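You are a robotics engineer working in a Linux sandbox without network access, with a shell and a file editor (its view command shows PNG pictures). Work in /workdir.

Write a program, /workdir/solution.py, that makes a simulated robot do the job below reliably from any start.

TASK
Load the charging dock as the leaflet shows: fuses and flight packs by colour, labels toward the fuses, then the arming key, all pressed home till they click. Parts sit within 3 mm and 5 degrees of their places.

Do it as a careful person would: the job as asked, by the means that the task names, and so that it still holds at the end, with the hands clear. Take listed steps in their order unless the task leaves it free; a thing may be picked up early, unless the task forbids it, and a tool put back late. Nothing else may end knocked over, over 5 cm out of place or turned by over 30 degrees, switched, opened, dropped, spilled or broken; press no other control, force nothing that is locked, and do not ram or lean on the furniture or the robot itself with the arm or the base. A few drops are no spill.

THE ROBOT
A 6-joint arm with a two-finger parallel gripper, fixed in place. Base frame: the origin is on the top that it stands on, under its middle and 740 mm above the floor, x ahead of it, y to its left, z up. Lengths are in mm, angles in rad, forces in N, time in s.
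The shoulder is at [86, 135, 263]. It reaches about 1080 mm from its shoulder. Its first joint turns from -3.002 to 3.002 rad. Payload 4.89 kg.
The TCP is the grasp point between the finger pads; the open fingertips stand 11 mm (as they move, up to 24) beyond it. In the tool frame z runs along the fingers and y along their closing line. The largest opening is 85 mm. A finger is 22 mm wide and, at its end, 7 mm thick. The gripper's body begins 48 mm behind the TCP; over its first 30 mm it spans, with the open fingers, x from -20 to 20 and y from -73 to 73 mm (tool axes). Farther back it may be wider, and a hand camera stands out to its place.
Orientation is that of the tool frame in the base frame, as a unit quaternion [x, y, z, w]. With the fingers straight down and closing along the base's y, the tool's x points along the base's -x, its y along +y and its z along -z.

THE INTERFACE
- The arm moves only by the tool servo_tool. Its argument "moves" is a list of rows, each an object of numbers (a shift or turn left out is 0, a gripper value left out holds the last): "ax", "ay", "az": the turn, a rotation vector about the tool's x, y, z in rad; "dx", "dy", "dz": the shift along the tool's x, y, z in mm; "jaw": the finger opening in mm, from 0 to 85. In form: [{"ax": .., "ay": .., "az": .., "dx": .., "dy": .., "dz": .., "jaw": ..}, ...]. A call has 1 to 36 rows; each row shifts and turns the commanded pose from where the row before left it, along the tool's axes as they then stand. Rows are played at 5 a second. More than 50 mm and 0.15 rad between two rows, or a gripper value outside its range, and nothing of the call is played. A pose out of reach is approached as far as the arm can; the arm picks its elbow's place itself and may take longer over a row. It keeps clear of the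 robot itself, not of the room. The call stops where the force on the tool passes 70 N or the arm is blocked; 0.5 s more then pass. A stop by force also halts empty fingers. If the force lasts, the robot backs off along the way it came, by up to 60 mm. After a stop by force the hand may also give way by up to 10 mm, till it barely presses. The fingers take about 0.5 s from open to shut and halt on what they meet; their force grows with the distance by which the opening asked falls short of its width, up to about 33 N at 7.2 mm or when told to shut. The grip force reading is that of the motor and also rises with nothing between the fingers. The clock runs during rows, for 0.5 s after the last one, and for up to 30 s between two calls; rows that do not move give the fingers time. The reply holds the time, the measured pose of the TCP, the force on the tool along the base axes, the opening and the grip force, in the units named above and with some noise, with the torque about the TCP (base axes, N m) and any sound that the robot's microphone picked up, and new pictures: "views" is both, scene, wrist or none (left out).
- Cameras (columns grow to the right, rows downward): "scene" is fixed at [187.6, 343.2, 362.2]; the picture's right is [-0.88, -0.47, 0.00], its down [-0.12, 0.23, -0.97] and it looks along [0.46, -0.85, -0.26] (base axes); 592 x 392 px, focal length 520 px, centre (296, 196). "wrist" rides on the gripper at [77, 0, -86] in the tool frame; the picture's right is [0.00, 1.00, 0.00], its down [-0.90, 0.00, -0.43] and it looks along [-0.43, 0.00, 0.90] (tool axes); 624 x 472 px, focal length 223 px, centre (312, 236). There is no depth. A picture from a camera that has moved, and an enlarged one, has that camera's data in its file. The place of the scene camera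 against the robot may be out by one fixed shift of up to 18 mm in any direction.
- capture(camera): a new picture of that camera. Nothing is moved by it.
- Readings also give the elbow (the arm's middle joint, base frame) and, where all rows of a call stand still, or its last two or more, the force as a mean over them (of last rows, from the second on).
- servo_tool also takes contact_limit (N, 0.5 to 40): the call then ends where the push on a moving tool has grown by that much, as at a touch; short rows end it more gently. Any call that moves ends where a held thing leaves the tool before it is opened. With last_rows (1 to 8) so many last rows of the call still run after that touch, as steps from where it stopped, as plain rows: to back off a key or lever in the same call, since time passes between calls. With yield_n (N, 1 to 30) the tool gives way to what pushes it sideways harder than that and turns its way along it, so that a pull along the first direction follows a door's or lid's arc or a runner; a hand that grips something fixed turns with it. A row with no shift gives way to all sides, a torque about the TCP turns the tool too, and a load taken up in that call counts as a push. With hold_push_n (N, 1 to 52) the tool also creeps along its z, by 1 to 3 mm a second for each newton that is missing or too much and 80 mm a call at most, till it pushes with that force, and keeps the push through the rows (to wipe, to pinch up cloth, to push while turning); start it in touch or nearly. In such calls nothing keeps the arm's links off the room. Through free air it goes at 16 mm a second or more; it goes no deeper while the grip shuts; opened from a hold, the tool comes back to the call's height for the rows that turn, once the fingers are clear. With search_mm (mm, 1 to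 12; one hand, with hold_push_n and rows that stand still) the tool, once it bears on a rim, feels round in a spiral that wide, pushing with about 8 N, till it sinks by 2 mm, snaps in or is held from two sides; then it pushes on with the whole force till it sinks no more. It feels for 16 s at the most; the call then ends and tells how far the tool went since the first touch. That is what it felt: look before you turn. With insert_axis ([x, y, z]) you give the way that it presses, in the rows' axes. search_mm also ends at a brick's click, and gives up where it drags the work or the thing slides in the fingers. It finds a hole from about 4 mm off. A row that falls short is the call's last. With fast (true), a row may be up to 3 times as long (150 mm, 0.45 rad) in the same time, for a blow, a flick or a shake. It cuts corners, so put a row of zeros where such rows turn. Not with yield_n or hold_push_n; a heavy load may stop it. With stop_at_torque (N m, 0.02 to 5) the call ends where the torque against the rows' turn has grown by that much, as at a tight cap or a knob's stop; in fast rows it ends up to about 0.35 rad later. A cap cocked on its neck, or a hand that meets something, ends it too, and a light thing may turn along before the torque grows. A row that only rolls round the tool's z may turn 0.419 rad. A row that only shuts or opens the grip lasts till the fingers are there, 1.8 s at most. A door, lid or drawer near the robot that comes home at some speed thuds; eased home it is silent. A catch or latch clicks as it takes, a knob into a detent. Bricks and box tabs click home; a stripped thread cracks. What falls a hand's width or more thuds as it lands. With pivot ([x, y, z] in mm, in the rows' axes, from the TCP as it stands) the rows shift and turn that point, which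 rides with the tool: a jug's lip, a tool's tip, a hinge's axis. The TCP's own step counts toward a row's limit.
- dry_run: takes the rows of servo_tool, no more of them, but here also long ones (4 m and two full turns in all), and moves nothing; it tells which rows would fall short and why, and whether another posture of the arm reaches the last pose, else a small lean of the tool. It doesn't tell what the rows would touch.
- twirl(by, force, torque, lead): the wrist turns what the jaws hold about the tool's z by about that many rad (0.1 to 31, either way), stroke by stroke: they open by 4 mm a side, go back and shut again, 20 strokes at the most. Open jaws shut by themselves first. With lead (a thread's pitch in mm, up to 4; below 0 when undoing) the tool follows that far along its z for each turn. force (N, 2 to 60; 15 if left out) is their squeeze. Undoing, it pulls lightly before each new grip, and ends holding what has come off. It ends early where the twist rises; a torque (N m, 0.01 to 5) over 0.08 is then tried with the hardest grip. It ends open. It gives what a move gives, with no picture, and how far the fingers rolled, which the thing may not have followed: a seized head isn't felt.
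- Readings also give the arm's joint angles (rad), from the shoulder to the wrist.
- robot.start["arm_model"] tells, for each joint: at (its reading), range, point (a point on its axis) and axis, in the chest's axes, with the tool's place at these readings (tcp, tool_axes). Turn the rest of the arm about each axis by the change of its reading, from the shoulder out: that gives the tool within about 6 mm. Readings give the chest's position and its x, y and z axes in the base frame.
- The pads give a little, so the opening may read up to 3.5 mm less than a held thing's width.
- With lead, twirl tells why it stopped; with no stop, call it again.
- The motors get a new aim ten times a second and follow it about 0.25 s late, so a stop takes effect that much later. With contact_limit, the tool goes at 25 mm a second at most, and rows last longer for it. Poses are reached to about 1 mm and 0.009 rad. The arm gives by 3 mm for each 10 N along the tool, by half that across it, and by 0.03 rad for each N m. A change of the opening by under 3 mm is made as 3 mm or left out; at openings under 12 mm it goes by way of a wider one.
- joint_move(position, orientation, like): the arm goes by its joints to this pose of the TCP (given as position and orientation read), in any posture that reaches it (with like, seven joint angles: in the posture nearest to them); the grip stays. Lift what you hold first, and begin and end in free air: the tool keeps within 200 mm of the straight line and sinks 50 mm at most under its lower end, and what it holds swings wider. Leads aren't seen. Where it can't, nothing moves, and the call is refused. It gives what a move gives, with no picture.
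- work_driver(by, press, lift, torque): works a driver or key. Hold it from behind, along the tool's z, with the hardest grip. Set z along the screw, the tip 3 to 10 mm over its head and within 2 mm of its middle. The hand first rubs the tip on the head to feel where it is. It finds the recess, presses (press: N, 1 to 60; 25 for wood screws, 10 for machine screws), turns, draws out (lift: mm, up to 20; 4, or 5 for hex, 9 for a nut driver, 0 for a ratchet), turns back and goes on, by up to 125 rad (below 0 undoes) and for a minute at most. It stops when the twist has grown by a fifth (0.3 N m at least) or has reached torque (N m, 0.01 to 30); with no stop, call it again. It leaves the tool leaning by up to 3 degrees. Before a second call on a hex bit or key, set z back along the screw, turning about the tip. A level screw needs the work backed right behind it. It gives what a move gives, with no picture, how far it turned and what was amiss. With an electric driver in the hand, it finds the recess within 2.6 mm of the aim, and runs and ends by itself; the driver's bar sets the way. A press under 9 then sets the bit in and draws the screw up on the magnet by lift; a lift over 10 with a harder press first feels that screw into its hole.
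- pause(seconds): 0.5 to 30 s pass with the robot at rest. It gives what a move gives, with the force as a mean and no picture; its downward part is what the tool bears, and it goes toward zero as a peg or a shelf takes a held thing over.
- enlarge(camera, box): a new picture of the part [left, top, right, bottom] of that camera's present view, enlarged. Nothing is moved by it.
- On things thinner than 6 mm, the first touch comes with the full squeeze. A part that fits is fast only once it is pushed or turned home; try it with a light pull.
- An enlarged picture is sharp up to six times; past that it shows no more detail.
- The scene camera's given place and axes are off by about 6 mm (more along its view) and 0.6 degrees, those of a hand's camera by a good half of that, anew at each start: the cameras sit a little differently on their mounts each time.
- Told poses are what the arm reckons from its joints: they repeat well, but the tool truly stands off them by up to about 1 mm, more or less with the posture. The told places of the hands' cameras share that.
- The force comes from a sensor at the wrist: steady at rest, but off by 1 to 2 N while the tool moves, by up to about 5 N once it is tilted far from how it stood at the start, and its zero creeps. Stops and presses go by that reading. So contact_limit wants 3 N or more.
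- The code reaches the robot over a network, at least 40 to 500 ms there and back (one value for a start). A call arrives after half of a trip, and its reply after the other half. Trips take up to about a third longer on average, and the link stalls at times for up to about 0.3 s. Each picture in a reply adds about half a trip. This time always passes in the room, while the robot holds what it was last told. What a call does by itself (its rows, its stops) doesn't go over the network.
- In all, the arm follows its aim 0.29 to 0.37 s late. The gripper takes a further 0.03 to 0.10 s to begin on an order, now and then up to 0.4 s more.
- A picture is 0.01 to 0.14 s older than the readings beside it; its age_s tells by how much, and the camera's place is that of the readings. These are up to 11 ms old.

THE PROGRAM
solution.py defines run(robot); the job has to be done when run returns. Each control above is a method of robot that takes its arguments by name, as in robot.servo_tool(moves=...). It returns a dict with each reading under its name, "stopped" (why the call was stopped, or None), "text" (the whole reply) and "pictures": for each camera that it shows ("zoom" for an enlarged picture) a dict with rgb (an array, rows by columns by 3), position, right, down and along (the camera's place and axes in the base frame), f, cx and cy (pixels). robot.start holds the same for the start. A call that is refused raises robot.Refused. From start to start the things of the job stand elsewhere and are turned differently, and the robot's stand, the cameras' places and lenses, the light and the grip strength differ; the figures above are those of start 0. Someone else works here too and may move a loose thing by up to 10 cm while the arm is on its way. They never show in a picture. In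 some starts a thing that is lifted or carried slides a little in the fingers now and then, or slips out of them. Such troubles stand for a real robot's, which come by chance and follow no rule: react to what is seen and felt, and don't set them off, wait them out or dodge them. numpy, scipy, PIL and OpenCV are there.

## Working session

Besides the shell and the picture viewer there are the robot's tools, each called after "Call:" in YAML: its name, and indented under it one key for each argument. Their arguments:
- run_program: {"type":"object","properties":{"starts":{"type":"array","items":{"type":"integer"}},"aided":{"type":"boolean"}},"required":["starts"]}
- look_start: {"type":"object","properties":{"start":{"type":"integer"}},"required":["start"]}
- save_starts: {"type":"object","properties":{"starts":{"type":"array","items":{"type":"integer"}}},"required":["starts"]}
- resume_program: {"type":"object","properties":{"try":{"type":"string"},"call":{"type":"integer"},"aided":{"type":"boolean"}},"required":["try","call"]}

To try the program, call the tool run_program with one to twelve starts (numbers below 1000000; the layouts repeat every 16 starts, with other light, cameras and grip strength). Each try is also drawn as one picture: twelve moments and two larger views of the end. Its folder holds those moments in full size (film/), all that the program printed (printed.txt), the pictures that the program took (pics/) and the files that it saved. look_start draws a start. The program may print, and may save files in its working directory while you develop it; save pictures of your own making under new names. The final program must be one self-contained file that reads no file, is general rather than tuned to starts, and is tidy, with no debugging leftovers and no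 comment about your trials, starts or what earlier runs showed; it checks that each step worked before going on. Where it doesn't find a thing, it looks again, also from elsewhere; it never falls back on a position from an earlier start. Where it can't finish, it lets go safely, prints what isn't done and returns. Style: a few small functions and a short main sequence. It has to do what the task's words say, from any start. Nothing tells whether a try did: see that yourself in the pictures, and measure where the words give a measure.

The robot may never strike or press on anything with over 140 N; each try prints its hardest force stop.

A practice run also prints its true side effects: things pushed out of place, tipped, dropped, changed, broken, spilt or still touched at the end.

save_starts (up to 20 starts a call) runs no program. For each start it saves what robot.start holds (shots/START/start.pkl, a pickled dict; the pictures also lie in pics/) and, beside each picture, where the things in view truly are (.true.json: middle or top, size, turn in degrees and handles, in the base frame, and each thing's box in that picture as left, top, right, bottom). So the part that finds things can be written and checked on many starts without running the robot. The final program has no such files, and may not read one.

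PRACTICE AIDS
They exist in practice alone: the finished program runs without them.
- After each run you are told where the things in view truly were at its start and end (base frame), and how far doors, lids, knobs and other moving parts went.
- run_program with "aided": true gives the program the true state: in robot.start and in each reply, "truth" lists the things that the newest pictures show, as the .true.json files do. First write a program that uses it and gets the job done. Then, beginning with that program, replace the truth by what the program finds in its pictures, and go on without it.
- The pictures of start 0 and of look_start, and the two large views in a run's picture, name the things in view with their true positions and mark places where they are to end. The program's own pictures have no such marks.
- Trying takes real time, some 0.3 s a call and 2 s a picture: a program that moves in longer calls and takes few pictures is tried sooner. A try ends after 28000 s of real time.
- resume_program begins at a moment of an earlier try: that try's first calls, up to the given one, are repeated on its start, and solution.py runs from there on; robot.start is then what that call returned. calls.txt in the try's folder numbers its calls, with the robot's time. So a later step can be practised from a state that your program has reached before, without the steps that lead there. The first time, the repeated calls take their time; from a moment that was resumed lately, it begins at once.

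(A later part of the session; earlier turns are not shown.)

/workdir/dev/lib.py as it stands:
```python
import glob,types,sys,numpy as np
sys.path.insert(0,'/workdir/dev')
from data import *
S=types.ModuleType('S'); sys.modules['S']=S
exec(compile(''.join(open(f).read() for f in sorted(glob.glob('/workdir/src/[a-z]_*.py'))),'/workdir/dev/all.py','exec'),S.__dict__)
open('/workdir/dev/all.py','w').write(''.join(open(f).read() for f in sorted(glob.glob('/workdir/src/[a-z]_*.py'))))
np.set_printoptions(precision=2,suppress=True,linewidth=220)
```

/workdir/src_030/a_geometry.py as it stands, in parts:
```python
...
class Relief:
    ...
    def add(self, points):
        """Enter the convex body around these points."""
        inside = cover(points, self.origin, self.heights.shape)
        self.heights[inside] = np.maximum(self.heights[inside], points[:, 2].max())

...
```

Call:
run_program:
  starts: [160,161,162,163,164,165,166,167,168,169,170,171]

```text
start 160: the program ran to its end; ended at 1467 s after 831 calls; force stops 0; side effects: none; picture: runs/030_start160/film.png
truly, at the start (base frame, mm): charging dock middle [464.0, -521.0, 22.0], turned 142.0 degrees; blue fuse middle [330.0, -391.0, 3.0], turned -58.0 degrees; blue flight pack middle [616.0, -617.0, 29.0], turned 84.0 degrees; red fuse middle [581.0, -292.0, 6.0], turned -135.0 degrees; red flight pack middle [581.0, -374.0, 29.0], turned 80.0 degrees; yellow fuse middle [506.0, -200.0, 3.0], turned 135.0 degrees; yellow flight pack middle [726.0, -539.0, 29.0], turned -12.0 degrees; red fuse middle [425.0, -248.0, 11.0], turned 89.0 degrees; red flight pack middle [601.0, -430.0, 29.0], turned -170.0 degrees; blue fuse middle [552.0, -249.0, 3.0], turned 107.0 degrees;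 blue flight pack middle [604.0, -327.0, 29.0], turned -13.0 degrees; yellow fuse middle [511.0, -318.0, 11.0], turned 20.0 degrees; yellow flight pack middle [655.0, -500.0, 29.0], turned -146.0 degrees; arming key middle [392.0, -322.0, 21.0], turned -152.0 degrees; folded teal t-shirt middle [281.0, -190.0, 31.0], turned 136.0 degrees; dock leaflet middle [252.0, -628.0, 133.0], turned 134.0 degrees
truly, at the end (base frame, mm): charging dock middle [464.0, -521.0, 22.0], turned 142.0 degrees; blue fuse middle [566.0, -561.0, 46.0], turned -38.0 degrees; blue flight pack middle [530.0, -607.0, 51.0], turned 142.0 degrees; red fuse middle [481.0, -494.0, 47.0], turned -38.0 degrees; red flight pack middle [502.0, -584.0, 51.0], turned 141.0 degrees; yellow fuse middle [509.0, -516.0, 46.0], turned -38.0 degrees; yellow flight pack middle [389.0, -495.0, 51.0], turned 141.0 degrees; red fuse middle [538.0, -538.0, 47.0], turned -38.0 degrees; red flight pack middle [446.0, -540.0, 52.0], turned 141.0 degrees; blue fuse middle [453.0, -472.0, 46.0], turned -38.0 degrees; blue flight pack middle [417.0, -517.0, 51.0], turned 142.0 degrees; yellow fuse middle [425.0, -449.0, 46.0], turned -38.0 degrees; yellow flight pack middle [474.0, -562.0, 51.0], turned 142.0 degrees; arming key middle [360.0, -472.0, 43.0], turned 142.0 degrees; dock leaflet middle [252.0, -628.0, 133.0], turned 134.0 degrees; folded teal t-shirt middle [281.0, -190.0, 31.0], turned 136.0 degrees
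Trying again for the red pack of channel 4: the part slipped from the fingers.
The dock is loaded.

start 161: the program ran to its end; ended at 1285 s after 770 calls; force stops 0; side effects: none; picture: runs/030_start161/film.png
truly, at the start (base frame, mm): charging dock middle [557.0, -359.0, 22.0], turned 132.0 degrees; blue fuse middle [564.0, -190.0, 3.0], turned -97.0 degrees; blue flight pack middle [769.0, -337.0, 29.0], turned -62.0 degrees; red fuse middle [640.0, -171.0, 11.0], turned 169.0 degrees; red flight pack middle [667.0, -277.0, 29.0], turned 63.0 degrees; yellow fuse middle [585.0, 13.0, 3.0], turned -158.0 degrees; yellow flight pack middle [791.0, -410.0, 29.0], turned -84.0 degrees; red fuse middle [566.0, -127.0, 19.0], turned 135.0 degrees; red flight pack middle [708.0, -229.0, 29.0], turned -14.0 degrees; blue fuse middle [634.0, -76.0, 11.0], turned -65.0 degrees; blue flight pack middle [777.0, -231.0, 29.0], turned -114.0 degrees; yellow fuse middle [609.0, -262.0, 3.0], turned 114.0 degrees; yellow flight pack middle [708.0, -331.0, 29.0], turned -114.0 degrees; arming key middle [455.0, -230.0, 21.0], turned -157.0 degrees; folded teal t-shirt middle [423.0, -48.0, 31.0], turned 136.0 degrees; dock leaflet middle [413.0, -539.0, 133.0], turned 134.0 degrees
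truly, at the end (base frame, mm): charging dock middle [557.0, -359.0, 22.0], turned 132.0 degrees; blue fuse middle [554.0, -308.0, 47.0], turned -48.0 degrees; blue flight pack middle [511.0, -347.0, 52.0], turned 131.0 degrees; red fuse middle [578.0, -335.0, 47.0], turned -48.0 degrees; red flight pack middle [584.0, -428.0, 51.0], turned 133.0 degrees; yellow fuse middle [602.0, -362.0, 47.0], turned -48.0 degrees; yellow flight pack middle [487.0, -320.0, 51.0], turned 132.0 degrees; red fuse middle [627.0, -389.0, 47.0], turned 132.0 degrees; red flight pack middle [536.0, -374.0, 51.0], turned 132.0 degrees; blue fuse middle [651.0, -415.0, 46.0], turned -48.0 degrees; blue flight pack middle [608.0, -454.0, 51.0], turned 132.0 degrees; yellow fuse middle [530.0, -282.0, 47.0], turned -48.0 degrees; yellow flight pack middle [560.0, -401.0, 51.0], turned 132.0 degrees; arming key middle [463.0, -293.0, 43.0], turned 132.0 degrees; folded teal t-shirt middle [423.0, -48.0, 31.0], turned 136.0 degrees; dock leaflet middle [413.0, -539.0, 133.0], turned 134.0 degrees
Trying again for the yellow pack of channel 6: the part slipped from the fingers.
The dock is loaded.

start 162: the program ran to its end; ended at 1334 s after 824 calls; force stops 0; side effects: none; picture: runs/030_start162/film.png
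truly, at the start (base frame, mm): charging dock middle [682.0, -217.0, 22.0], turned -172.0 degrees; blue fuse middle [595.0, -106.0, 3.0], turned -98.0 degrees; blue flight pack middle [936.0, -230.0, 29.0], turned -168.0 degrees; red fuse middle [624.0, -8.0, 11.0], turned -81.0 degrees; red flight pack middle [734.0, -103.0, 29.0], turned 41.0 degrees; yellow fuse middle [542.0, 56.0, 10.0], turned 167.0 degrees; yellow flight pack middle [893.0, 7.0, 29.0], turned 157.0 degrees; red fuse middle [543.0, -99.0, 3.0], turned 154.0 degrees; red flight pack middle [812.0, 30.0, 29.0], turned -136.0 degrees; blue fuse middle [672.0, 81.0, 3.0], turned -16.0 degrees; blue flight pack middle [704.0, 35.0, 29.0], turned 6.0 degrees; yellow fuse middle [692.0, -105.0, 3.0], turned 98.0 degrees; yellow flight pack middle [739.0, -18.0, 29.0], turned 126.0 degrees; arming key middle [518.0, -158.0, 21.0], turned -18.0 degrees; folded teal t-shirt middle [383.0, -85.0, 31.0], turned -179.0 degrees; dock leaflet middle [712.0, -428.0, 133.0], turned -175.0 degrees
truly, at the end (base frame, mm): charging dock middle [682.0, -217.0, 22.0], turned -172.0 degrees; blue fuse middle [781.0, -171.0, 47.0], turned 8.0 degrees; blue flight pack middle [790.0, -228.0, 51.0], turned -172.0 degrees; red fuse middle [674.0, -186.0, 46.0], turned 7.0 degrees; red flight pack middle [683.0, -243.0, 52.0], turned -172.0 degrees; yellow fuse middle [603.0, -196.0, 46.0], turned -172.0 degrees; yellow flight pack middle [718.0, -239.0, 51.0], turned -172.0 degrees; red fuse middle [745.0, -176.0, 46.0], turned 8.0 degrees; red flight pack middle [754.0, -234.0, 51.0], turned -172.0 degrees; blue fuse middle [638.0, -191.0, 46.0], turned 8.0 degrees; blue flight pack middle [647.0, -249.0,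 52.0], turned -172.0 degrees; yellow fuse middle [710.0, -181.0, 47.0], turned 8.0 degrees; yellow flight pack middle [611.0, -254.0, 52.0], turned -172.0 degrees; arming key middle [575.0, -259.0, 43.0], turned 8.0 degrees; folded teal t-shirt middle [383.0, -85.0, 31.0], turned -179.0 degrees; dock leaflet middle [712.0, -428.0, 133.0], turned -175.0 degrees
Trying again for the red fuse of channel 4: the part slipped from the fingers.
Trying again for the arming key: the part slipped from the fingers.
The dock is loaded.

start 163: the program ran to its end; ended at 1236 s after 738 calls; force stops 0; side effects: none; picture: runs/030_start163/film.png
truly, at the start (base frame, mm): charging dock middle [1017.0, -187.0, -38.0], turned -99.0 degrees; blue fuse middle [855.0, -286.0, -49.0], turned -34.0 degrees; blue flight pack middle [950.0, 27.0, -31.0], turned -119.0 degrees; red fuse middle [743.0, -274.0, -57.0], turned 178.0 degrees; red flight pack middle [837.0, -171.0, -31.0], turned -11.0 degrees; yellow fuse middle [793.0, -348.0, -42.0], turned -172.0 degrees; yellow flight pack middle [728.0, -2.0, -31.0], turned 70.0 degrees; red fuse middle [842.0, -338.0, -49.0], turned -10.0 degrees; red flight pack middle [835.0, -100.0, -31.0], turned -106.0 degrees; blue fuse middle [724.0, -396.0, -57.0], turned -61.0 degrees; blue flight pack middle [733.0, -198.0, -31.0], turned 50.0 degrees; yellow fuse middle [900.0, -137.0, -57.0], turned 42.0 degrees; yellow flight pack middle [908.0, -19.0, -31.0], turned 92.0 degrees; arming key middle [967.0, -352.0, -39.0], turned -37.0 degrees
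truly, at the end (base frame, mm): charging dock middle [1017.0, -187.0, -38.0], turned -99.0 degrees; blue fuse middle [1002.0, -79.0, -13.0], turned 81.0 degrees; blue flight pack middle [1059.0, -88.0, -9.0], turned -99.0 degrees; red fuse middle [985.0, -185.0, -14.0], turned 81.0 degrees; red flight pack middle [1042.0, -194.0, -9.0], turned -99.0 degrees; yellow fuse middle [990.0, -149.0, -14.0], turned -99.0 degrees; yellow flight pack middle [1030.0, -265.0, -9.0], turned -99.0 degrees; red fuse middle [996.0, -114.0, -14.0], turned 81.0 degrees; red flight pack middle [1053.0, -123.0, -9.0], turned -99.0 degrees; blue fuse middle [979.0, -221.0, -14.0], turned 81.0 degrees; blue flight pack middle [1036.0, -229.0, -9.0], turned -99.0 degrees; yellow fuse middle [973.0, -257.0, -14.0], turned 81.0 degrees; yellow flight pack middle [1048.0, -159.0, -9.0], turned -99.0 degrees; arming key middle [1025.0, -302.0, -17.0], turned 81.0 degrees; dock leaflet middle [1258.0, -220.0, 73.0], turned -95.0 degrees; folded teal t-shirt middle [885.0, -517.0, -29.0], turned -89.0 degrees
The dock is loaded.

start 164: the program ran to its end; ended at 1196 s after 648 calls; force stops 0; side effects: none; picture: runs/030_start164/film.png
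truly, at the start (base frame, mm): charging dock middle [821.0, -142.0, 22.0], turned -164.0 degrees; blue fuse middle [633.0, 34.0, 11.0], turned -3.0 degrees; blue flight pack middle [954.0, 7.0, 29.0], turned -99.0 degrees; red fuse middle [696.0, 39.0, 11.0], turned -106.0 degrees; red flight pack middle [815.0, -3.0, 29.0], turned -156.0 degrees; yellow fuse middle [602.0, 49.0, 11.0], turned 156.0 degrees; yellow flight pack middle [877.0, 115.0, 29.0], turned -74.0 degrees; red fuse middle [615.0, -45.0, 3.0], turned 109.0 degrees; red flight pack middle [827.0, 72.0, 29.0], turned -94.0 degrees; blue fuse middle [645.0, 70.0, 19.0], turned 180.0 degrees; blue flight pack middle [778.0, 92.0, 29.0], turned -139.0 degrees; yellow fuse middle [683.0, -5.0, 11.0], turned 153.0 degrees; yellow flight pack middle [891.0, 9.0, 29.0], turned -128.0 degrees; arming key middle [619.0, -106.0, 21.0], turned -48.0 degrees; dock leaflet middle [699.0, -393.0, 133.0], turned 170.0 degrees
truly, at the end (base frame, mm): charging dock middle [821.0, -142.0, 22.0], turned -164.0 degrees; blue fuse middle [774.0, -122.0, 46.0], turned 16.0 degrees; blue flight pack middle [791.0, -178.0, 51.0], turned -164.0 degrees; red fuse middle [809.0, -112.0, 46.0], turned 16.0 degrees; red flight pack middle [894.0, -148.0, 51.0], turned -164.0 degrees; yellow fuse middle [739.0, -133.0, 46.0], turned 17.0 degrees; yellow flight pack middle [756.0, -188.0, 51.0], turned -164.0 degrees; red fuse middle [878.0, -92.0, 47.0], turned 16.0 degrees; red flight pack middle [825.0, -168.0, 51.0], turned -164.0 degrees; blue fuse middle [913.0, -82.0, 47.0], turned -164.0 degrees; blue flight pack middle [929.0, -138.0, 51.0], turned -164.0 degrees; yellow fuse middle [843.0, -102.0, 46.0],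 turned 16.0 degrees; yellow flight pack middle [860.0, -158.0, 51.0], turned -164.0 degrees; arming key middle [721.0, -198.0, 43.0], turned 17.0 degrees; dock leaflet middle [699.0, -393.0, 133.0], turned 170.0 degrees; folded teal t-shirt middle [433.0, -35.0, 31.0], turned -179.0 degrees
The dock is loaded.

start 165: the program ran to its end; ended at 1401 s after 738 calls; force stops 0; side effects: none; picture: runs/030_start165/film.png
truly, at the start (base frame, mm): charging dock middle [729.0, -70.0, 22.0], turned -180.0 degrees; blue fuse middle [554.0, 27.0, 6.0], turned -15.0 degrees; blue flight pack middle [858.0, 49.0, 29.0], turned -171.0 degrees; red fuse middle [620.0, 121.0, 11.0], turned -112.0 degrees; red flight pack middle [731.0, 47.0, 29.0], turned -136.0 degrees; yellow fuse middle [530.0, 155.0, 3.0], turned -176.0 degrees; yellow flight pack middle [836.0, 145.0, 29.0], turned -139.0 degrees; red fuse middle [521.0, 101.0, 11.0], turned 107.0 degrees; red flight pack middle [781.0, 148.0, 29.0], turned 10.0 degrees; blue fuse middle [634.0, 171.0, 3.0], turned -29.0 degrees; blue flight pack middle [709.0, 160.0, 29.0], turned 177.0 degrees; yellow fuse middle [687.0, 91.0, 10.0], turned 102.0 degrees; yellow flight pack middle [780.0, 54.0, 29.0], turned -180.0 degrees; arming key middle [529.0, -53.0, 21.0], turned -109.0 degrees; folded teal t-shirt middle [383.0, 15.0, 31.0], turned -179.0 degrees; folded teal t-shirt middle [376.0, 11.0, 10.0], turned 179.0 degrees
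truly, at the end (base frame, mm): charging dock middle [729.0, -70.0, 22.0], turned -180.0 degrees; blue fuse middle [689.0, -38.0, 46.0], turned 0.0 degrees; blue flight pack middle [690.0, -96.0, 52.0], turned -179.0 degrees; red fuse middle [725.0, -38.0, 47.0], turned 180.0 degrees; red flight pack middle [798.0, -96.0, 51.0], turned -180.0 degrees; yellow fuse middle [761.0, -38.0, 47.0], turned 0.0 degrees; yellow flight pack middle [654.0, -96.0, 51.0], turned -180.0 degrees; red fuse middle [797.0, -38.0, 47.0], turned 0.0 degrees; red flight pack middle [726.0, -96.0, 51.0], turned -180.0 degrees; blue fuse middle [834.0, -38.0, 46.0], turned 0.0 degrees; blue flight pack middle [834.0, -96.0, 51.0], turned 180.0 degrees; yellow fuse middle [654.0, -38.0, 47.0], turned -180.0 degrees; yellow flight pack middle [762.0, -96.0, 51.0], turned -180.0 degrees; arming key middle [617.0, -96.0, 43.0], turned 0.0 degrees; dock leaflet middle [731.0, -301.0, 133.0], turned 177.0 degrees; folded teal t-shirt middle [383.0, 15.0, 31.0], turned -179.0 degrees
The dock is loaded.

start 166: the program ran to its end; ended at 1283 s after 682 calls; force stops 0; side effects: none; picture: runs/030_start166/film.png
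truly, at the start (base frame, mm): charging dock middle [780.0, -176.0, 22.0], turned -2.0 degrees; blue fuse middle [617.0, 10.0, 11.0], turned 9.0 degrees; blue flight pack middle [934.0, -1.0, 29.0], turned -157.0 degrees; red fuse middle [744.0, 62.0, 3.0], turned -94.0 degrees; red flight pack middle [721.0, 1.0, 29.0], turned -15.0 degrees; yellow fuse middle [527.0, 70.0, 3.0], turned 123.0 degrees; yellow flight pack middle [878.0, 2.0, 29.0], turned 76.0 degrees; red fuse middle [583.0, -126.0, 3.0], turned 75.0 degrees; red flight pack middle [887.0, 86.0, 29.0], turned 136.0 degrees; blue fuse middle [676.0, 78.0, 3.0], turned -151.0 degrees; blue flight pack middle [809.0, 19.0, 29.0], turned -134.0 degrees; yellow fuse middle [628.0, -32.0, 11.0], turned 57.0 degrees; yellow flight pack middle [768.0, -74.0, 29.0], turned -124.0 degrees; arming key middle [498.0, -261.0, 21.0], turned -132.0 degrees; folded teal t-shirt middle [383.0, -85.0, 31.0], turned -179.0 degrees; folded teal t-shirt middle [376.0, -89.0, 10.0], turned 179.0 degrees
truly, at the end (base frame, mm): charging dock middle [780.0, -175.0, 22.0], turned -2.0 degrees; blue fuse middle [673.0, -204.0, 47.0], turned -2.0 degrees; blue flight pack middle [820.0, -151.0, 51.0], turned -2.0 degrees; red fuse middle [781.0, -208.0, 47.0], turned -2.0 degrees; red flight pack middle [712.0, -147.0, 51.0], turned -2.0 degrees; yellow fuse middle [745.0, -206.0, 46.0], turned -2.0 degrees; yellow flight pack middle [855.0, -152.0, 51.0], turned -2.0 degrees; red fuse middle [710.0, -205.0, 47.0], turned -1.0 degrees; red flight pack middle [784.0, -150.0, 51.0], turned -2.0 degrees; blue fuse middle [817.0, -209.0, 46.0], turned -2.0 degrees; blue flight pack middle [676.0, -146.0, 51.0], turned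 -2.0 degrees; yellow fuse middle [853.0, -210.0, 46.0], turned -2.0 degrees; yellow flight pack middle [747.0, -148.0, 52.0], turned -1.0 degrees; arming key middle [892.0, -153.0, 43.0], turned 179.0 degrees; dock leaflet middle [697.0, -417.0, 133.0], turned 171.0 degrees; folded teal t-shirt middle [383.0, -85.0, 31.0], turned -179.0 degrees
The dock is loaded.

start 167: the program ran to its end; ended at 1309 s after 784 calls; force stops 0; side effects: none; picture: runs/030_start167/film.png
truly, at the start (base frame, mm): charging dock middle [1009.0, -201.0, -38.0], turned -77.0 degrees; blue fuse middle [880.0, -264.0, -57.0], turned 10.0 degrees; blue flight pack middle [929.0, -18.0, -31.0], turned 51.0 degrees; red fuse middle [799.0, -219.0, -54.0], turned -177.0 degrees; red flight pack middle [818.0, -88.0, -31.0], turned -11.0 degrees; yellow fuse middle [795.0, -331.0, -49.0], turned -114.0 degrees; yellow flight pack middle [761.0, -6.0, -31.0], turned -69.0 degrees; red fuse middle [891.0, -356.0, -57.0], turned 111.0 degrees; red flight pack middle [815.0, -174.0, -31.0], turned 27.0 degrees; blue fuse middle [839.0, -331.0, -49.0], turned -153.0 degrees; blue flight pack middle [755.0, -162.0, -31.0], turned 127.0 degrees; yellow fuse middle [854.0, -219.0, -54.0], turned 175.0 degrees; yellow flight pack middle [878.0, -78.0, -31.0], turned 4.0 degrees; arming key middle [1003.0, -370.0, -39.0], turned 175.0 degrees; duster middle [239.0, 20.0, 4.0], its own corners [[164.0, -74.0, 1.0], [333.0, -63.0, 1.0], [320.0, 116.0, 1.0], [157.0, 103.0, 1.0]], 95% lying open
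truly, at the end (base frame, mm): charging dock middle [1009.0, -201.0, -38.0], turned -77.0 degrees; blue fuse middle [987.0, -247.0, -14.0], turned 103.0 degrees; blue flight pack middle [1043.0, -233.0, -9.0], turned -77.0 degrees; red fuse middle [979.0, -212.0, -14.0], turned 103.0 degrees; red flight pack middle [1019.0, -128.0, -9.0], turned -77.0 degrees; yellow fuse middle [995.0, -282.0, -14.0], turned 103.0 degrees; yellow flight pack middle [1027.0, -163.0, -9.0], turned -77.0 degrees; red fuse middle [963.0, -142.0, -14.0], turned 103.0 degrees; red flight pack middle [1035.0, -198.0, -9.0], turned -77.0 degrees; blue fuse middle [955.0, -107.0, -14.0], turned -77.0 degrees; blue flight pack middle [1011.0, -93.0, -9.0], turned -77.0 degrees; yellow fuse middle [971.0, -177.0, -13.0], turned 104.0 degrees; yellow flight pack middle [1051.0, -269.0, -9.0], turned -77.0 degrees; arming key middle [1060.0, -305.0, -17.0], turned 103.0 degrees; folded teal t-shirt middle [885.0, -517.0, -29.0], turned -89.0 degrees; folded teal t-shirt middle [889.0, -524.0, -50.0], turned -91.0 degrees
The dock is loaded.

start 168: the program ran to its end; ended at 1206 s after 679 calls; force stops 0; side effects: none; picture: runs/030_start168/film.png
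truly, at the start (base frame, mm): charging dock middle [719.0, -128.0, 22.0], turned -178.0 degrees; blue fuse middle [547.0, -33.0, 3.0], turned 47.0 degrees; blue flight pack middle [929.0, -56.0, 29.0], turned -108.0 degrees; red fuse middle [676.0, 164.0, 3.0], turned -22.0 degrees; red flight pack middle [698.0, 81.0, 29.0], turned -125.0 degrees; yellow fuse middle [520.0, 179.0, 3.0], turned -179.0 degrees; yellow flight pack middle [907.0, 153.0, 29.0], turned -169.0 degrees; red fuse middle [604.0, -11.0, 3.0], turned 149.0 degrees; red flight pack middle [918.0, 22.0, 29.0], turned 150.0 degrees; blue fuse middle [606.0, 169.0, 3.0], turned -12.0 degrees; blue flight pack middle [769.0, 158.0, 29.0], turned -85.0 degrees; yellow fuse middle [653.0, 27.0, 6.0], turned -9.0 degrees; yellow flight pack middle [823.0, 33.0, 29.0], turned 119.0 degrees; arming key middle [547.0, -89.0, 21.0], turned -154.0 degrees; folded teal t-shirt middle [383.0, 15.0, 31.0], turned -179.0 degrees; folded teal t-shirt middle [376.0, 11.0, 10.0], turned 179.0 degrees
truly, at the end (base frame, mm): charging dock middle [719.0, -128.0, 22.0], turned -178.0 degrees; blue fuse middle [678.0, -97.0, 47.0], turned 2.0 degrees; blue flight pack middle [825.0, -150.0, 51.0], turned -178.0 degrees; red fuse middle [714.0, -96.0, 47.0], turned 2.0 degrees; red flight pack middle [717.0, -154.0, 52.0], turned -178.0 degrees; yellow fuse middle [750.0, -94.0, 46.0], turned 2.0 degrees; yellow flight pack middle [753.0, -152.0, 51.0], turned -178.0 degrees; red fuse middle [786.0, -93.0, 47.0], turned 2.0 degrees; red flight pack middle [789.0, -151.0, 51.0], turned -178.0 degrees; blue fuse middle [822.0, -92.0, 47.0], turned 2.0 degrees; blue flight pack middle [681.0, -155.0, 51.0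], turned -178.0 degrees; yellow fuse middle [642.0, -98.0, 46.0], turned 2.0 degrees; yellow flight pack middle [645.0, -156.0, 51.0], turned -178.0 degrees; arming key middle [608.0, -157.0, 43.0], turned -178.0 degrees; dock leaflet middle [711.0, -342.0, 133.0], turned 173.0 degrees; folded teal t-shirt middle [383.0, 15.0, 31.0], turned -179.0 degrees
The dock is loaded.

start 169: the program ran to its end; ended at 1147 s after 680 calls; force stops 0; side effects: none; picture: runs/030_start169/film.png
truly, at the start (base frame, mm): charging dock middle [1000.0, -130.0, -38.0], turned 93.0 degrees; blue fuse middle [814.0, -261.0, -49.0], turned -50.0 degrees; blue flight pack middle [811.0, 5.0, -31.0], turned 84.0 degrees; red fuse middle [734.0, -188.0, -57.0], turned -102.0 degrees; red flight pack middle [837.0, -180.0, -31.0], turned -138.0 degrees; yellow fuse middle [798.0, -381.0, -49.0], turned 8.0 degrees; yellow flight pack middle [774.0, 56.0, -31.0], turned 92.0 degrees; red fuse middle [840.0, -360.0, -41.0], turned -90.0 degrees; red flight pack middle [747.0, -128.0, -31.0], turned 13.0 degrees; blue fuse middle [757.0, -295.0, -49.0], turned 175.0 degrees; blue flight pack middle [830.0, -51.0, -31.0], turned -68.0 degrees; yellow fuse middle [840.0, -250.0, -41.0], turned -90.0 degrees; yellow flight pack middle [860.0, -115.0, -31.0], turned 59.0 degrees; arming key middle [987.0, -298.0, -39.0], turned -28.0 degrees; duster middle [239.0, 20.0, 4.0], its own corners [[164.0, -74.0, 1.0], [333.0, -63.0, 1.0], [320.0, 116.0, 1.0], [157.0, 103.0, 1.0]], 95% lying open; spare clockwise propeller middle [266.0, 204.0, 7.0], turned -8.0 degrees
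truly, at the end (base frame, mm): charging dock middle [1000.0, -130.0, -38.0], turned 93.0 degrees; blue fuse middle [1037.0, -232.0, -14.0], turned 93.0 degrees; blue flight pack middle [979.0, -236.0, -9.0], turned 92.0 degrees; red fuse middle [1032.0, -125.0, -14.0], turned 93.0 degrees; red flight pack middle [974.0, -128.0, -9.0], turned 92.0 degrees; yellow fuse middle [1029.0, -53.0, -13.0], turned 93.0 degrees; yellow flight pack middle [976.0, -164.0, -9.0], turned 93.0 degrees; red fuse middle [1035.0, -197.0, -14.0], turned -87.0 degrees; red flight pack middle [977.0, -200.0, -9.0], turned 93.0 degrees; blue fuse middle [1030.0, -89.0, -13.0], turned 93.0 degrees; blue flight pack middle [972.0, -92.0, -9.0], turned 93.0 degrees; yellow fuse middle [1034.0, -161.0, -14.0], turned -87.0 degrees; yellow flight pack middle [971.0, -56.0, -9.0], turned 93.0 degrees; arming key middle [969.0, -19.0, -17.0], turned -87.0 degrees; dock leaflet middle [1233.0, -184.0, 73.0], turned -97.0 degrees; folded teal t-shirt middle [885.0, -517.0, -29.0], turned -89.0 degrees
The dock is loaded.

start 170: the program ran to its end; ended at 1230 s after 735 calls; force stops 0; side effects: none; picture: runs/030_start170/film.png
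truly, at the start (base frame, mm): charging dock middle [787.0, -62.0, 22.0], turned -1.0 degrees; blue fuse middle [637.0, 86.0, 11.0], turned -77.0 degrees; blue flight pack middle [984.0, -23.0, 29.0], turned -42.0 degrees; red fuse middle [757.0, 143.0, 3.0], turned 3.0 degrees; red flight pack middle [786.0, 92.0, 29.0], turned -105.0 degrees; yellow fuse middle [578.0, 229.0, 3.0], turned -54.0 degrees; yellow flight pack middle [950.0, 136.0, 29.0], turned 92.0 degrees; red fuse middle [608.0, 97.0, 11.0], turned 146.0 degrees; red flight pack middle [900.0, 227.0, 29.0], turned -81.0 degrees; blue fuse middle [655.0, 188.0, 11.0], turned -177.0 degrees; blue flight pack middle [849.0, 117.0, 29.0], turned 108.0 degrees; yellow fuse middle [724.0, 71.0, 3.0], turned -121.0 degrees; yellow flight pack middle [854.0, 65.0, 29.0], turned 107.0 degrees; arming key middle [616.0, -81.0, 21.0], turned 155.0 degrees; dock leaflet middle [807.0, -266.0, 133.0], turned -176.0 degrees
truly, at the end (base frame, mm): charging dock middle [787.0, -62.0, 22.0], turned -1.0 degrees; blue fuse middle [825.0, -95.0, 46.0], turned -1.0 degrees; blue flight pack middle [683.0, -34.0, 52.0], turned -2.0 degrees; red fuse middle [717.0, -93.0, 47.0], turned -1.0 degrees; red flight pack middle [791.0, -37.0, 52.0], turned -2.0 degrees; yellow fuse middle [753.0, -94.0, 47.0], turned -1.0 degrees; yellow flight pack middle [755.0, -36.0, 52.0], turned -1.0 degrees; red fuse middle [789.0, -94.0, 46.0], turned -1.0 degrees; red flight pack middle [719.0, -35.0, 51.0], turned -1.0 degrees; blue fuse middle [682.0, -92.0, 46.0], turned -1.0 degrees; blue flight pack middle [827.0, -37.0, 51.0], turned -1.0 degrees; yellow fuse middle [861.0, -96.0, 47.0], turned -1.0 degrees; yellow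 flight pack middle [862.0, -38.0, 52.0], turned -1.0 degrees; arming key middle [900.0, -39.0, 43.0], turned 179.0 degrees; dock leaflet middle [807.0, -266.0, 133.0], turned -176.0 degrees; folded teal t-shirt middle [433.0, 65.0, 31.0], turned -179.0 degrees
The dock is loaded.

start 171: the program ran to its end; ended at 1371 s after 697 calls; force stops 0; side effects: none; picture: runs/030_start171/film.png
truly, at the start (base frame, mm): charging dock middle [529.0, -452.0, 22.0], turned 135.0 degrees; blue fuse middle [529.0, -199.0, 11.0], turned -104.0 degrees; blue flight pack middle [743.0, -467.0, 29.0], turned -63.0 degrees; red fuse middle [680.0, -217.0, 3.0], turned -153.0 degrees; red flight pack middle [634.0, -304.0, 29.0], turned -20.0 degrees; yellow fuse middle [553.0, -80.0, 3.0], turned 172.0 degrees; yellow flight pack middle [818.0, -416.0, 29.0], turned 64.0 degrees; red fuse middle [482.0, -235.0, 3.0], turned -135.0 degrees; red flight pack middle [701.0, -312.0, 29.0], turned -24.0 degrees; blue fuse middle [602.0, -162.0, 3.0], turned 150.0 degrees; blue flight pack middle [577.0, -343.0, 29.0], turned -85.0 degrees; yellow fuse middle [462.0, -290.0, 3.0], turned 65.0 degrees; yellow flight pack middle [675.0, -399.0, 29.0], turned -168.0 degrees; arming key middle [419.0, -336.0, 21.0], turned -170.0 degrees; folded teal t-shirt middle [352.0, -119.0, 31.0], turned 136.0 degrees; folded teal t-shirt middle [344.0, -116.0, 10.0], turned 134.0 degrees
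truly, at the end (base frame, mm): charging dock middle [529.0, -452.0, 22.0], turned 135.0 degrees; blue fuse middle [625.0, -504.0, 47.0], turned -46.0 degrees; blue flight pack middle [483.0, -442.0, 51.0], turned 135.0 degrees; red fuse middle [600.0, -478.0, 47.0], turned -45.0 degrees; red flight pack middle [559.0, -519.0, 52.0], turned 135.0 degrees; yellow fuse middle [574.0, -452.0, 47.0], turned -45.0 degrees; yellow flight pack middle [457.0, -417.0, 52.0], turned 135.0 degrees; red fuse middle [549.0, -427.0, 46.0], turned -45.0 degrees; red flight pack middle [508.0, -468.0, 51.0], turned 135.0 degrees; blue fuse middle [524.0, -401.0, 47.0], turned -46.0 degrees; blue flight pack middle [584.0, -545.0, 51.0], turned 135.0 degrees; yellow fuse middle [499.0, -376.0, 47.0], turned -46.0 degrees; yellow flight pack middle [534.0, -493.0, 51.0], turned 135.0 degrees; arming key middle [431.0, -391.0, 43.0], turned 135.0 degrees; dock leaflet middle [313.0, -569.0, 133.0], turned 142.0 degrees; folded teal t-shirt middle [352.0, -119.0, 31.0], turned 136.0 degrees
The dock is loaded.
```

```bash
cd /workdir; ls runs/030_start160; cat > dev/chk030.py <<'E'
import numpy as np
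# dock x,y,z,yaw ; then kind colour x y z yaw, as told after the run
R={
160:"464 -521 22 142|fb 566 -561 46 -38|pb 530 -607 51 142|fr 481 -494 47 -38|pr 502 -584 51 141|fy 509 -516 46 -38|py 389 -495 51 141|fr 538 -538 47 -38|pr 446 -540 52 141|fb 453 -472 46 -38|pb 417 -517 51 142|fy 425 -449 46 -38|py 474 -562 51 142|kg 360 -472 43 142",
161:"557 -359 22 132|fb 554 -308 47 -48|pb 511 -347 52 131|fr 578 -335 47 -48|pr 584 -428 51 133|fy 602 -362 47 -48|py 487 -320 51 132|fr 627 -389 47 132|pr 536 -374 51 132|fb 651 -415 46 -48|pb 608 -454 51 132|fy 530 -282 47 -48|py 560 -401 51 132|kg 463 -293 43 132",
162:"682 -217 22 -172|fb 781 -171 47 8|pb 790 -228 51 -172|fr 674 -186 46 7|pr 683 -243 52 -172|fy 603 -196 46 -172|py 718 -239 51 -172|fr 745 -176 46 8|pr 754 -234 51 -172|fb 638 -191 46 8|pb 647 -249 52 -172|fy 710 -181 47 8|py 611 -254 52 -172|kg 575 -259 43 8",
163:"1017 -187 -38 -99|fb 1002 -79 -13 81|pb 1059 -88 -9 -99|fr 985 -185 -14 81|pr 1042 -194 -9 -99|fy 990 -149 -14 -99|py 1030 -265 -9 -99|fr 996 -114 -14 81|pr 1053 -123 -9 -99|fb 979 -221 -14 81|pb 1036 -229 -9 -99|fy 973 -257 -14 81|py 1048 -159 -9 -99|kg 1025 -302 -17 81",
164:"821 -142 22 -164|fb 774 -122 46 16|pb 791 -178 51 -164|fr 809 -112 46 16|pr 894 -148 51 -164|fy 739 -133 46 17|py 756 -188 51 -164|fr 878 -92 47 16|pr 825 -168 51 -164|fb 913 -82 47 -164|pb 929 -138 51 -164|fy 843 -102 46 16|py 860 -158 51 -164|kg 721 -198 43 17",
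165:"729 -70 22 -180|fb 689 -38 46 0|pb 690 -96 52 -179|fr 725 -38 47 180|pr 798 -96 51 -180|fy 761 -38 47 0|py 654 -96 51 -180|fr 797 -38 47 0|pr 726 -96 51 -180|fb 834 -38 46 0|pb 834 -96 51 180|fy 654 -38 47 -180|py 762 -96 51 -180|kg 617 -96 43 0",
166:"780 -175 22 -2|fb 673 -204 47 -2|pb 820 -151 51 -2|fr 781 -208 47 -2|pr 712 -147 51 -2|fy 745 -206 46 -2|py 855 -152 51 -2|fr 710 -205 47 -1|pr 784 -150 51 -2|fb 817 -209 46 -2|pb 676 -146 51 -2|fy 853 -210 46 -2|py 747 -148 52 -1|kg 892 -153 43 179",
167:"1009 -201 -38 -77|fb 987 -247 -14 103|pb 1043 -233 -9 -77|fr 979 -212 -14 103|pr 1019 -128 -9 -77|fy 995 -282 -14 103|py 1027 -163 -9 -77|fr 963 -142 -14 103|pr 1035 -198 -9 -77|fb 955 -107 -14 -77|pb 1011 -93 -9 -77|fy 971 -177 -13 104|py 1051 -269 -9 -77|kg 1060 -305 -17 103",
168:"719 -128 22 -178|fb 678 -97 47 2|pb 825 -150 51 -178|fr 714 -96 47 2|pr 717 -154 52 -178|fy 750 -94 46 2|py 753 -152 51 -178|fr 786 -93 47 2|pr 789 -151 51 -178|fb 822 -92 47 2|pb 681 -155 51 -178|fy 642 -98 46 2|py 645 -156 51 -178|kg 608 -157 43 -178",
169:"1000 -130 -38 93|fb 1037 -232 -14 93|pb 979 -236 -9 92|fr 1032 -125 -14 93|pr 974 -128 -9 92|fy 1029 -53 -13 93|py 976 -164 -9 93|fr 1035 -197 -14 -87|pr 977 -200 -9 93|fb 1030 -89 -13 93|pb 972 -92 -9 93|fy 1034 -161 -14 -87|py 971 -56 -9 93|kg 969 -19 -17 -87",
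170:"787 -62 22 -1|fb 825 -95 46 -1|pb 683 -34 52 -2|fr 717 -93 47 -1|pr 791 -37 52 -2|fy 753 -94 47 -1|py 755 -36 52 -1|fr 789 -94 46 -1|pr 719 -35 51 -1|fb 682 -92 46 -1|pb 827 -37 51 -1|fy 861 -96 47 -1|py 862 -38 52 -1|kg 900 -39 43 179",
171:"529 -452 22 135|fb 625 -504 47 -46|pb 483 -442 51 135|fr 600 -478 47 -45|pr 559 -519 52 135|fy 574 -452 47 -45|py 457 -417 52 135|fr 549 -427 46 -45|pr 508 -468 51 135|fb 524 -401 47 -46|pb 584 -545 51 135|fy 499 -376 47 -46|py 534 -493 51 135|kg 431 -391 43 135"}
for s,t in R.items():
    d,*ps=t.split('|'); x,y,z,a=map(float,d.split()); c,n=np.cos(np.radians(a)),np.sin(np.radians(a)); off=[];yaw=[];ok=True;seen=set()
    for p in ps:
        k,*v=p.split(); px,py,pz,pa=map(float,v); u,w=(px-x)*c+(py-y)*n,-(px-x)*n+(py-y)*c
        i=int(round((u+105.4)/36)); seen.add((k[0],i)); ok&=k[1]=='brybryg'.replace('bryb','bryr',1).replace('rryg','rbyg')[i] if False else k[1]=='bryrbyg'[i]
        off.append(np.linalg.norm([u-(111.6 if i==6 else -105.4+36*i),w-(-32 if k[0]=='f' else 26),pz-z-{'f':24.5,'p':29.3,'k':21}[k[0]]]))
        m=360 if k[0]=='p' else 180; yaw.append(abs((pa-a+m/2)%m-m/2))
    print(s,'colours ok',ok,'seats',len(seen),'max off %.1f mm, %.0f deg'%(max(off),max(yaw)))
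E
python3 dev/chk030.py; wc -l /tmp/t27a.txt; grep -E '!!|DRAG' /tmp/t27a.txt | cut -c1-230
```

```text
calls.txt
film
film.png
pics
printed.txt
solution.py
160 colours ok True seats 13 max off 1.3 mm, 1 deg
161 colours ok True seats 13 max off 1.4 mm, 1 deg
162 colours ok True seats 13 max off 1.4 mm, 1 deg
163 colours ok True seats 13 max off 1.6 mm, 0 deg
164 colours ok True seats 13 max off 2.0 mm, 1 deg
165 colours ok True seats 13 max off 1.5 mm, 1 deg
166 colours ok True seats 13 max off 1.2 mm, 1 deg
167 colours ok True seats 13 max off 1.8 mm, 1 deg
168 colours ok True seats 13 max off 1.6 mm, 0 deg
169 colours ok True seats 13 max off 1.7 mm, 1 deg
170 colours ok True seats 13 max off 1.5 mm, 1 deg
171 colours ok True seats 13 max off 1.7 mm, 1 deg
147 /tmp/t27a.txt
48 0 3 the yellow fuse of channel 3 nY at [ 517. -465.    2.] dock [ -7. -76.] cap -34: DRAG f19/27:0>0(8.8)~nY f19/27:55>35(5.9)
21 5 16 the blue pack of channel 1 down at [875.  26.  32.] dock [-147.  -96.] cap -107: DRAG topples
39 7 8 the arming key wx at [1030. -375.  -55.] dock [174. -19.] cap 102: DRAG !!the green key can neither be taken nor dragged
54 6 29 the blue pack of channel 1 down at [ 730. -139.   69.] dock [-52.  35.] cap -2: DRAG topples
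55 7 5 the arming key wX at [1075. -357.  -55.] dock [166.  30.] cap -131: !!the fingers cannot get at the part's top
69 5 6 the red fuse of channel 2 ny at [676.   7.   1.] dock [ 52. -78.] cap 155: p30/38:0>0(5.1)~up DRAG f19/27:0>0(9.8)~ny f19/27:50>40(6.5)
71 7 11 the arming key wx at [1031. -374.  -55.] dock [173. -17.] cap 79: DRAG !!the green key can neither be taken nor dragged
75 11 40 the blue pack of channel 1 down at [ 538. -520.   68.] dock [-55.  42.] cap 102: DRAG topples
82 2 42 the red pack of channel 2 down at [ 714. -206.   69.] dock [-33.  -8.] cap -89: DRAG topples
87 7 4 the arming key wX at [1055. -381.  -55.] dock [185.   5.] cap -16: !!the fingers cannot get at the part's top
124 12 36 the blue pack of channel 5 down at [ 383. -757.   33.] dock [-181.   48.] cap -125: DRAG topples
146 2 11 the blue pack of channel 5 ny at [ 855. -327.   15.] dock [-156.  132.] cap -141: !!the blue pack can neither be taken nor dragged
161 1 38 the arming key wX at [ 430. -254.    4.] dock [163.  24.] cap 20: DRAG DRAG k21/29:10>10(19.3)~wX k21/29:25>65(8.2)~up k21/29:15>15(5.4)
170 10 34 the yellow pack of channel 3 down at [927. 144.  33.] dock [135. 209.] cap 144: DRAG topples
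175 15 27 the red pack of channel 2 down at [ 976. -165.   32.] dock [-174.  -25.] cap -150: DRAG topples
```

View /workdir/runs/030_start162/film.png

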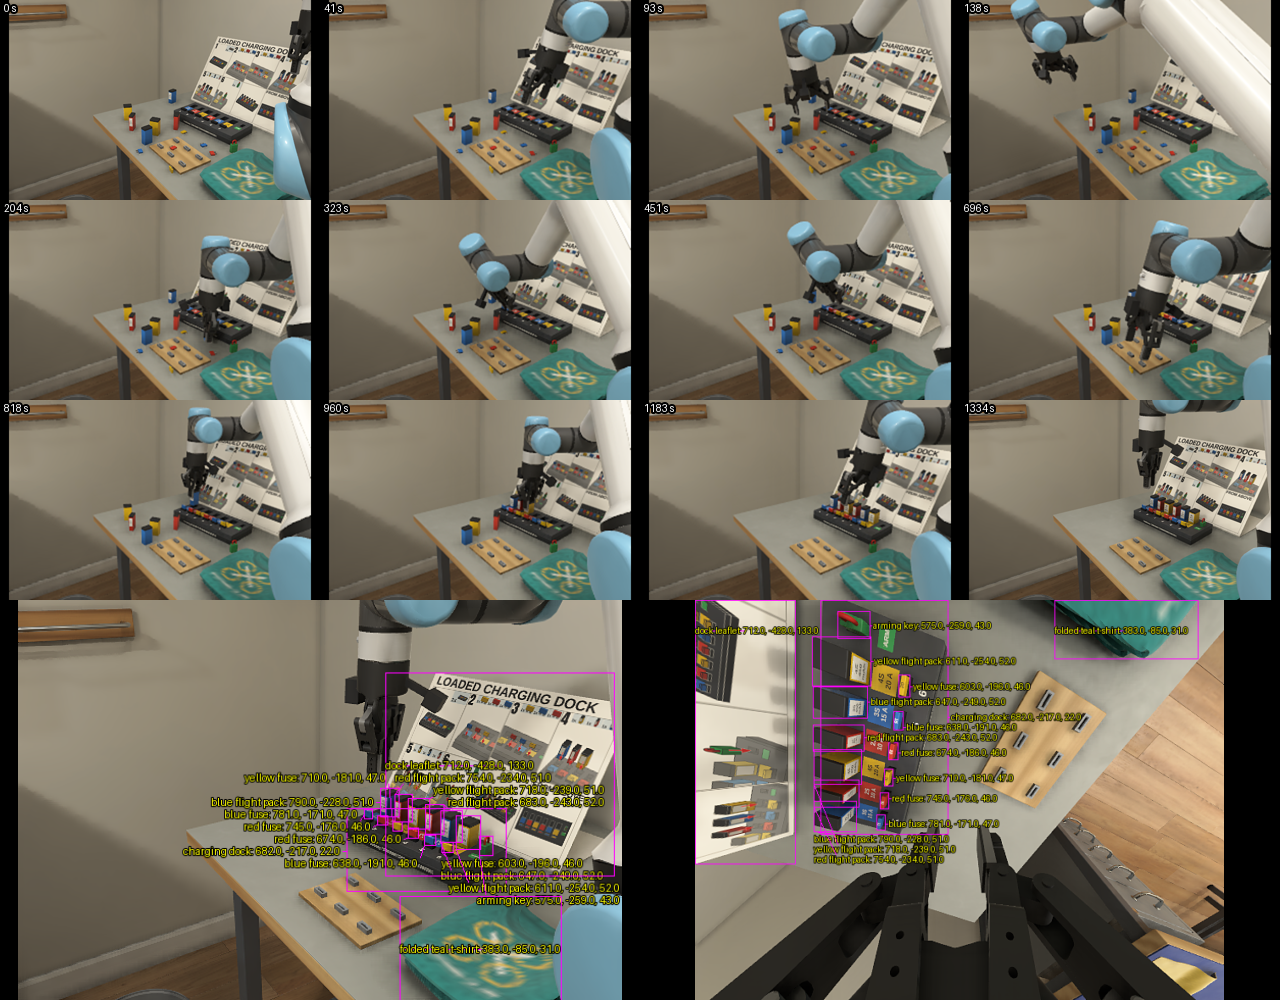

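```bash
pkill -f t27.py; cd /workdir && cmp solution.py final_030.py
```

```text
(no output)
```

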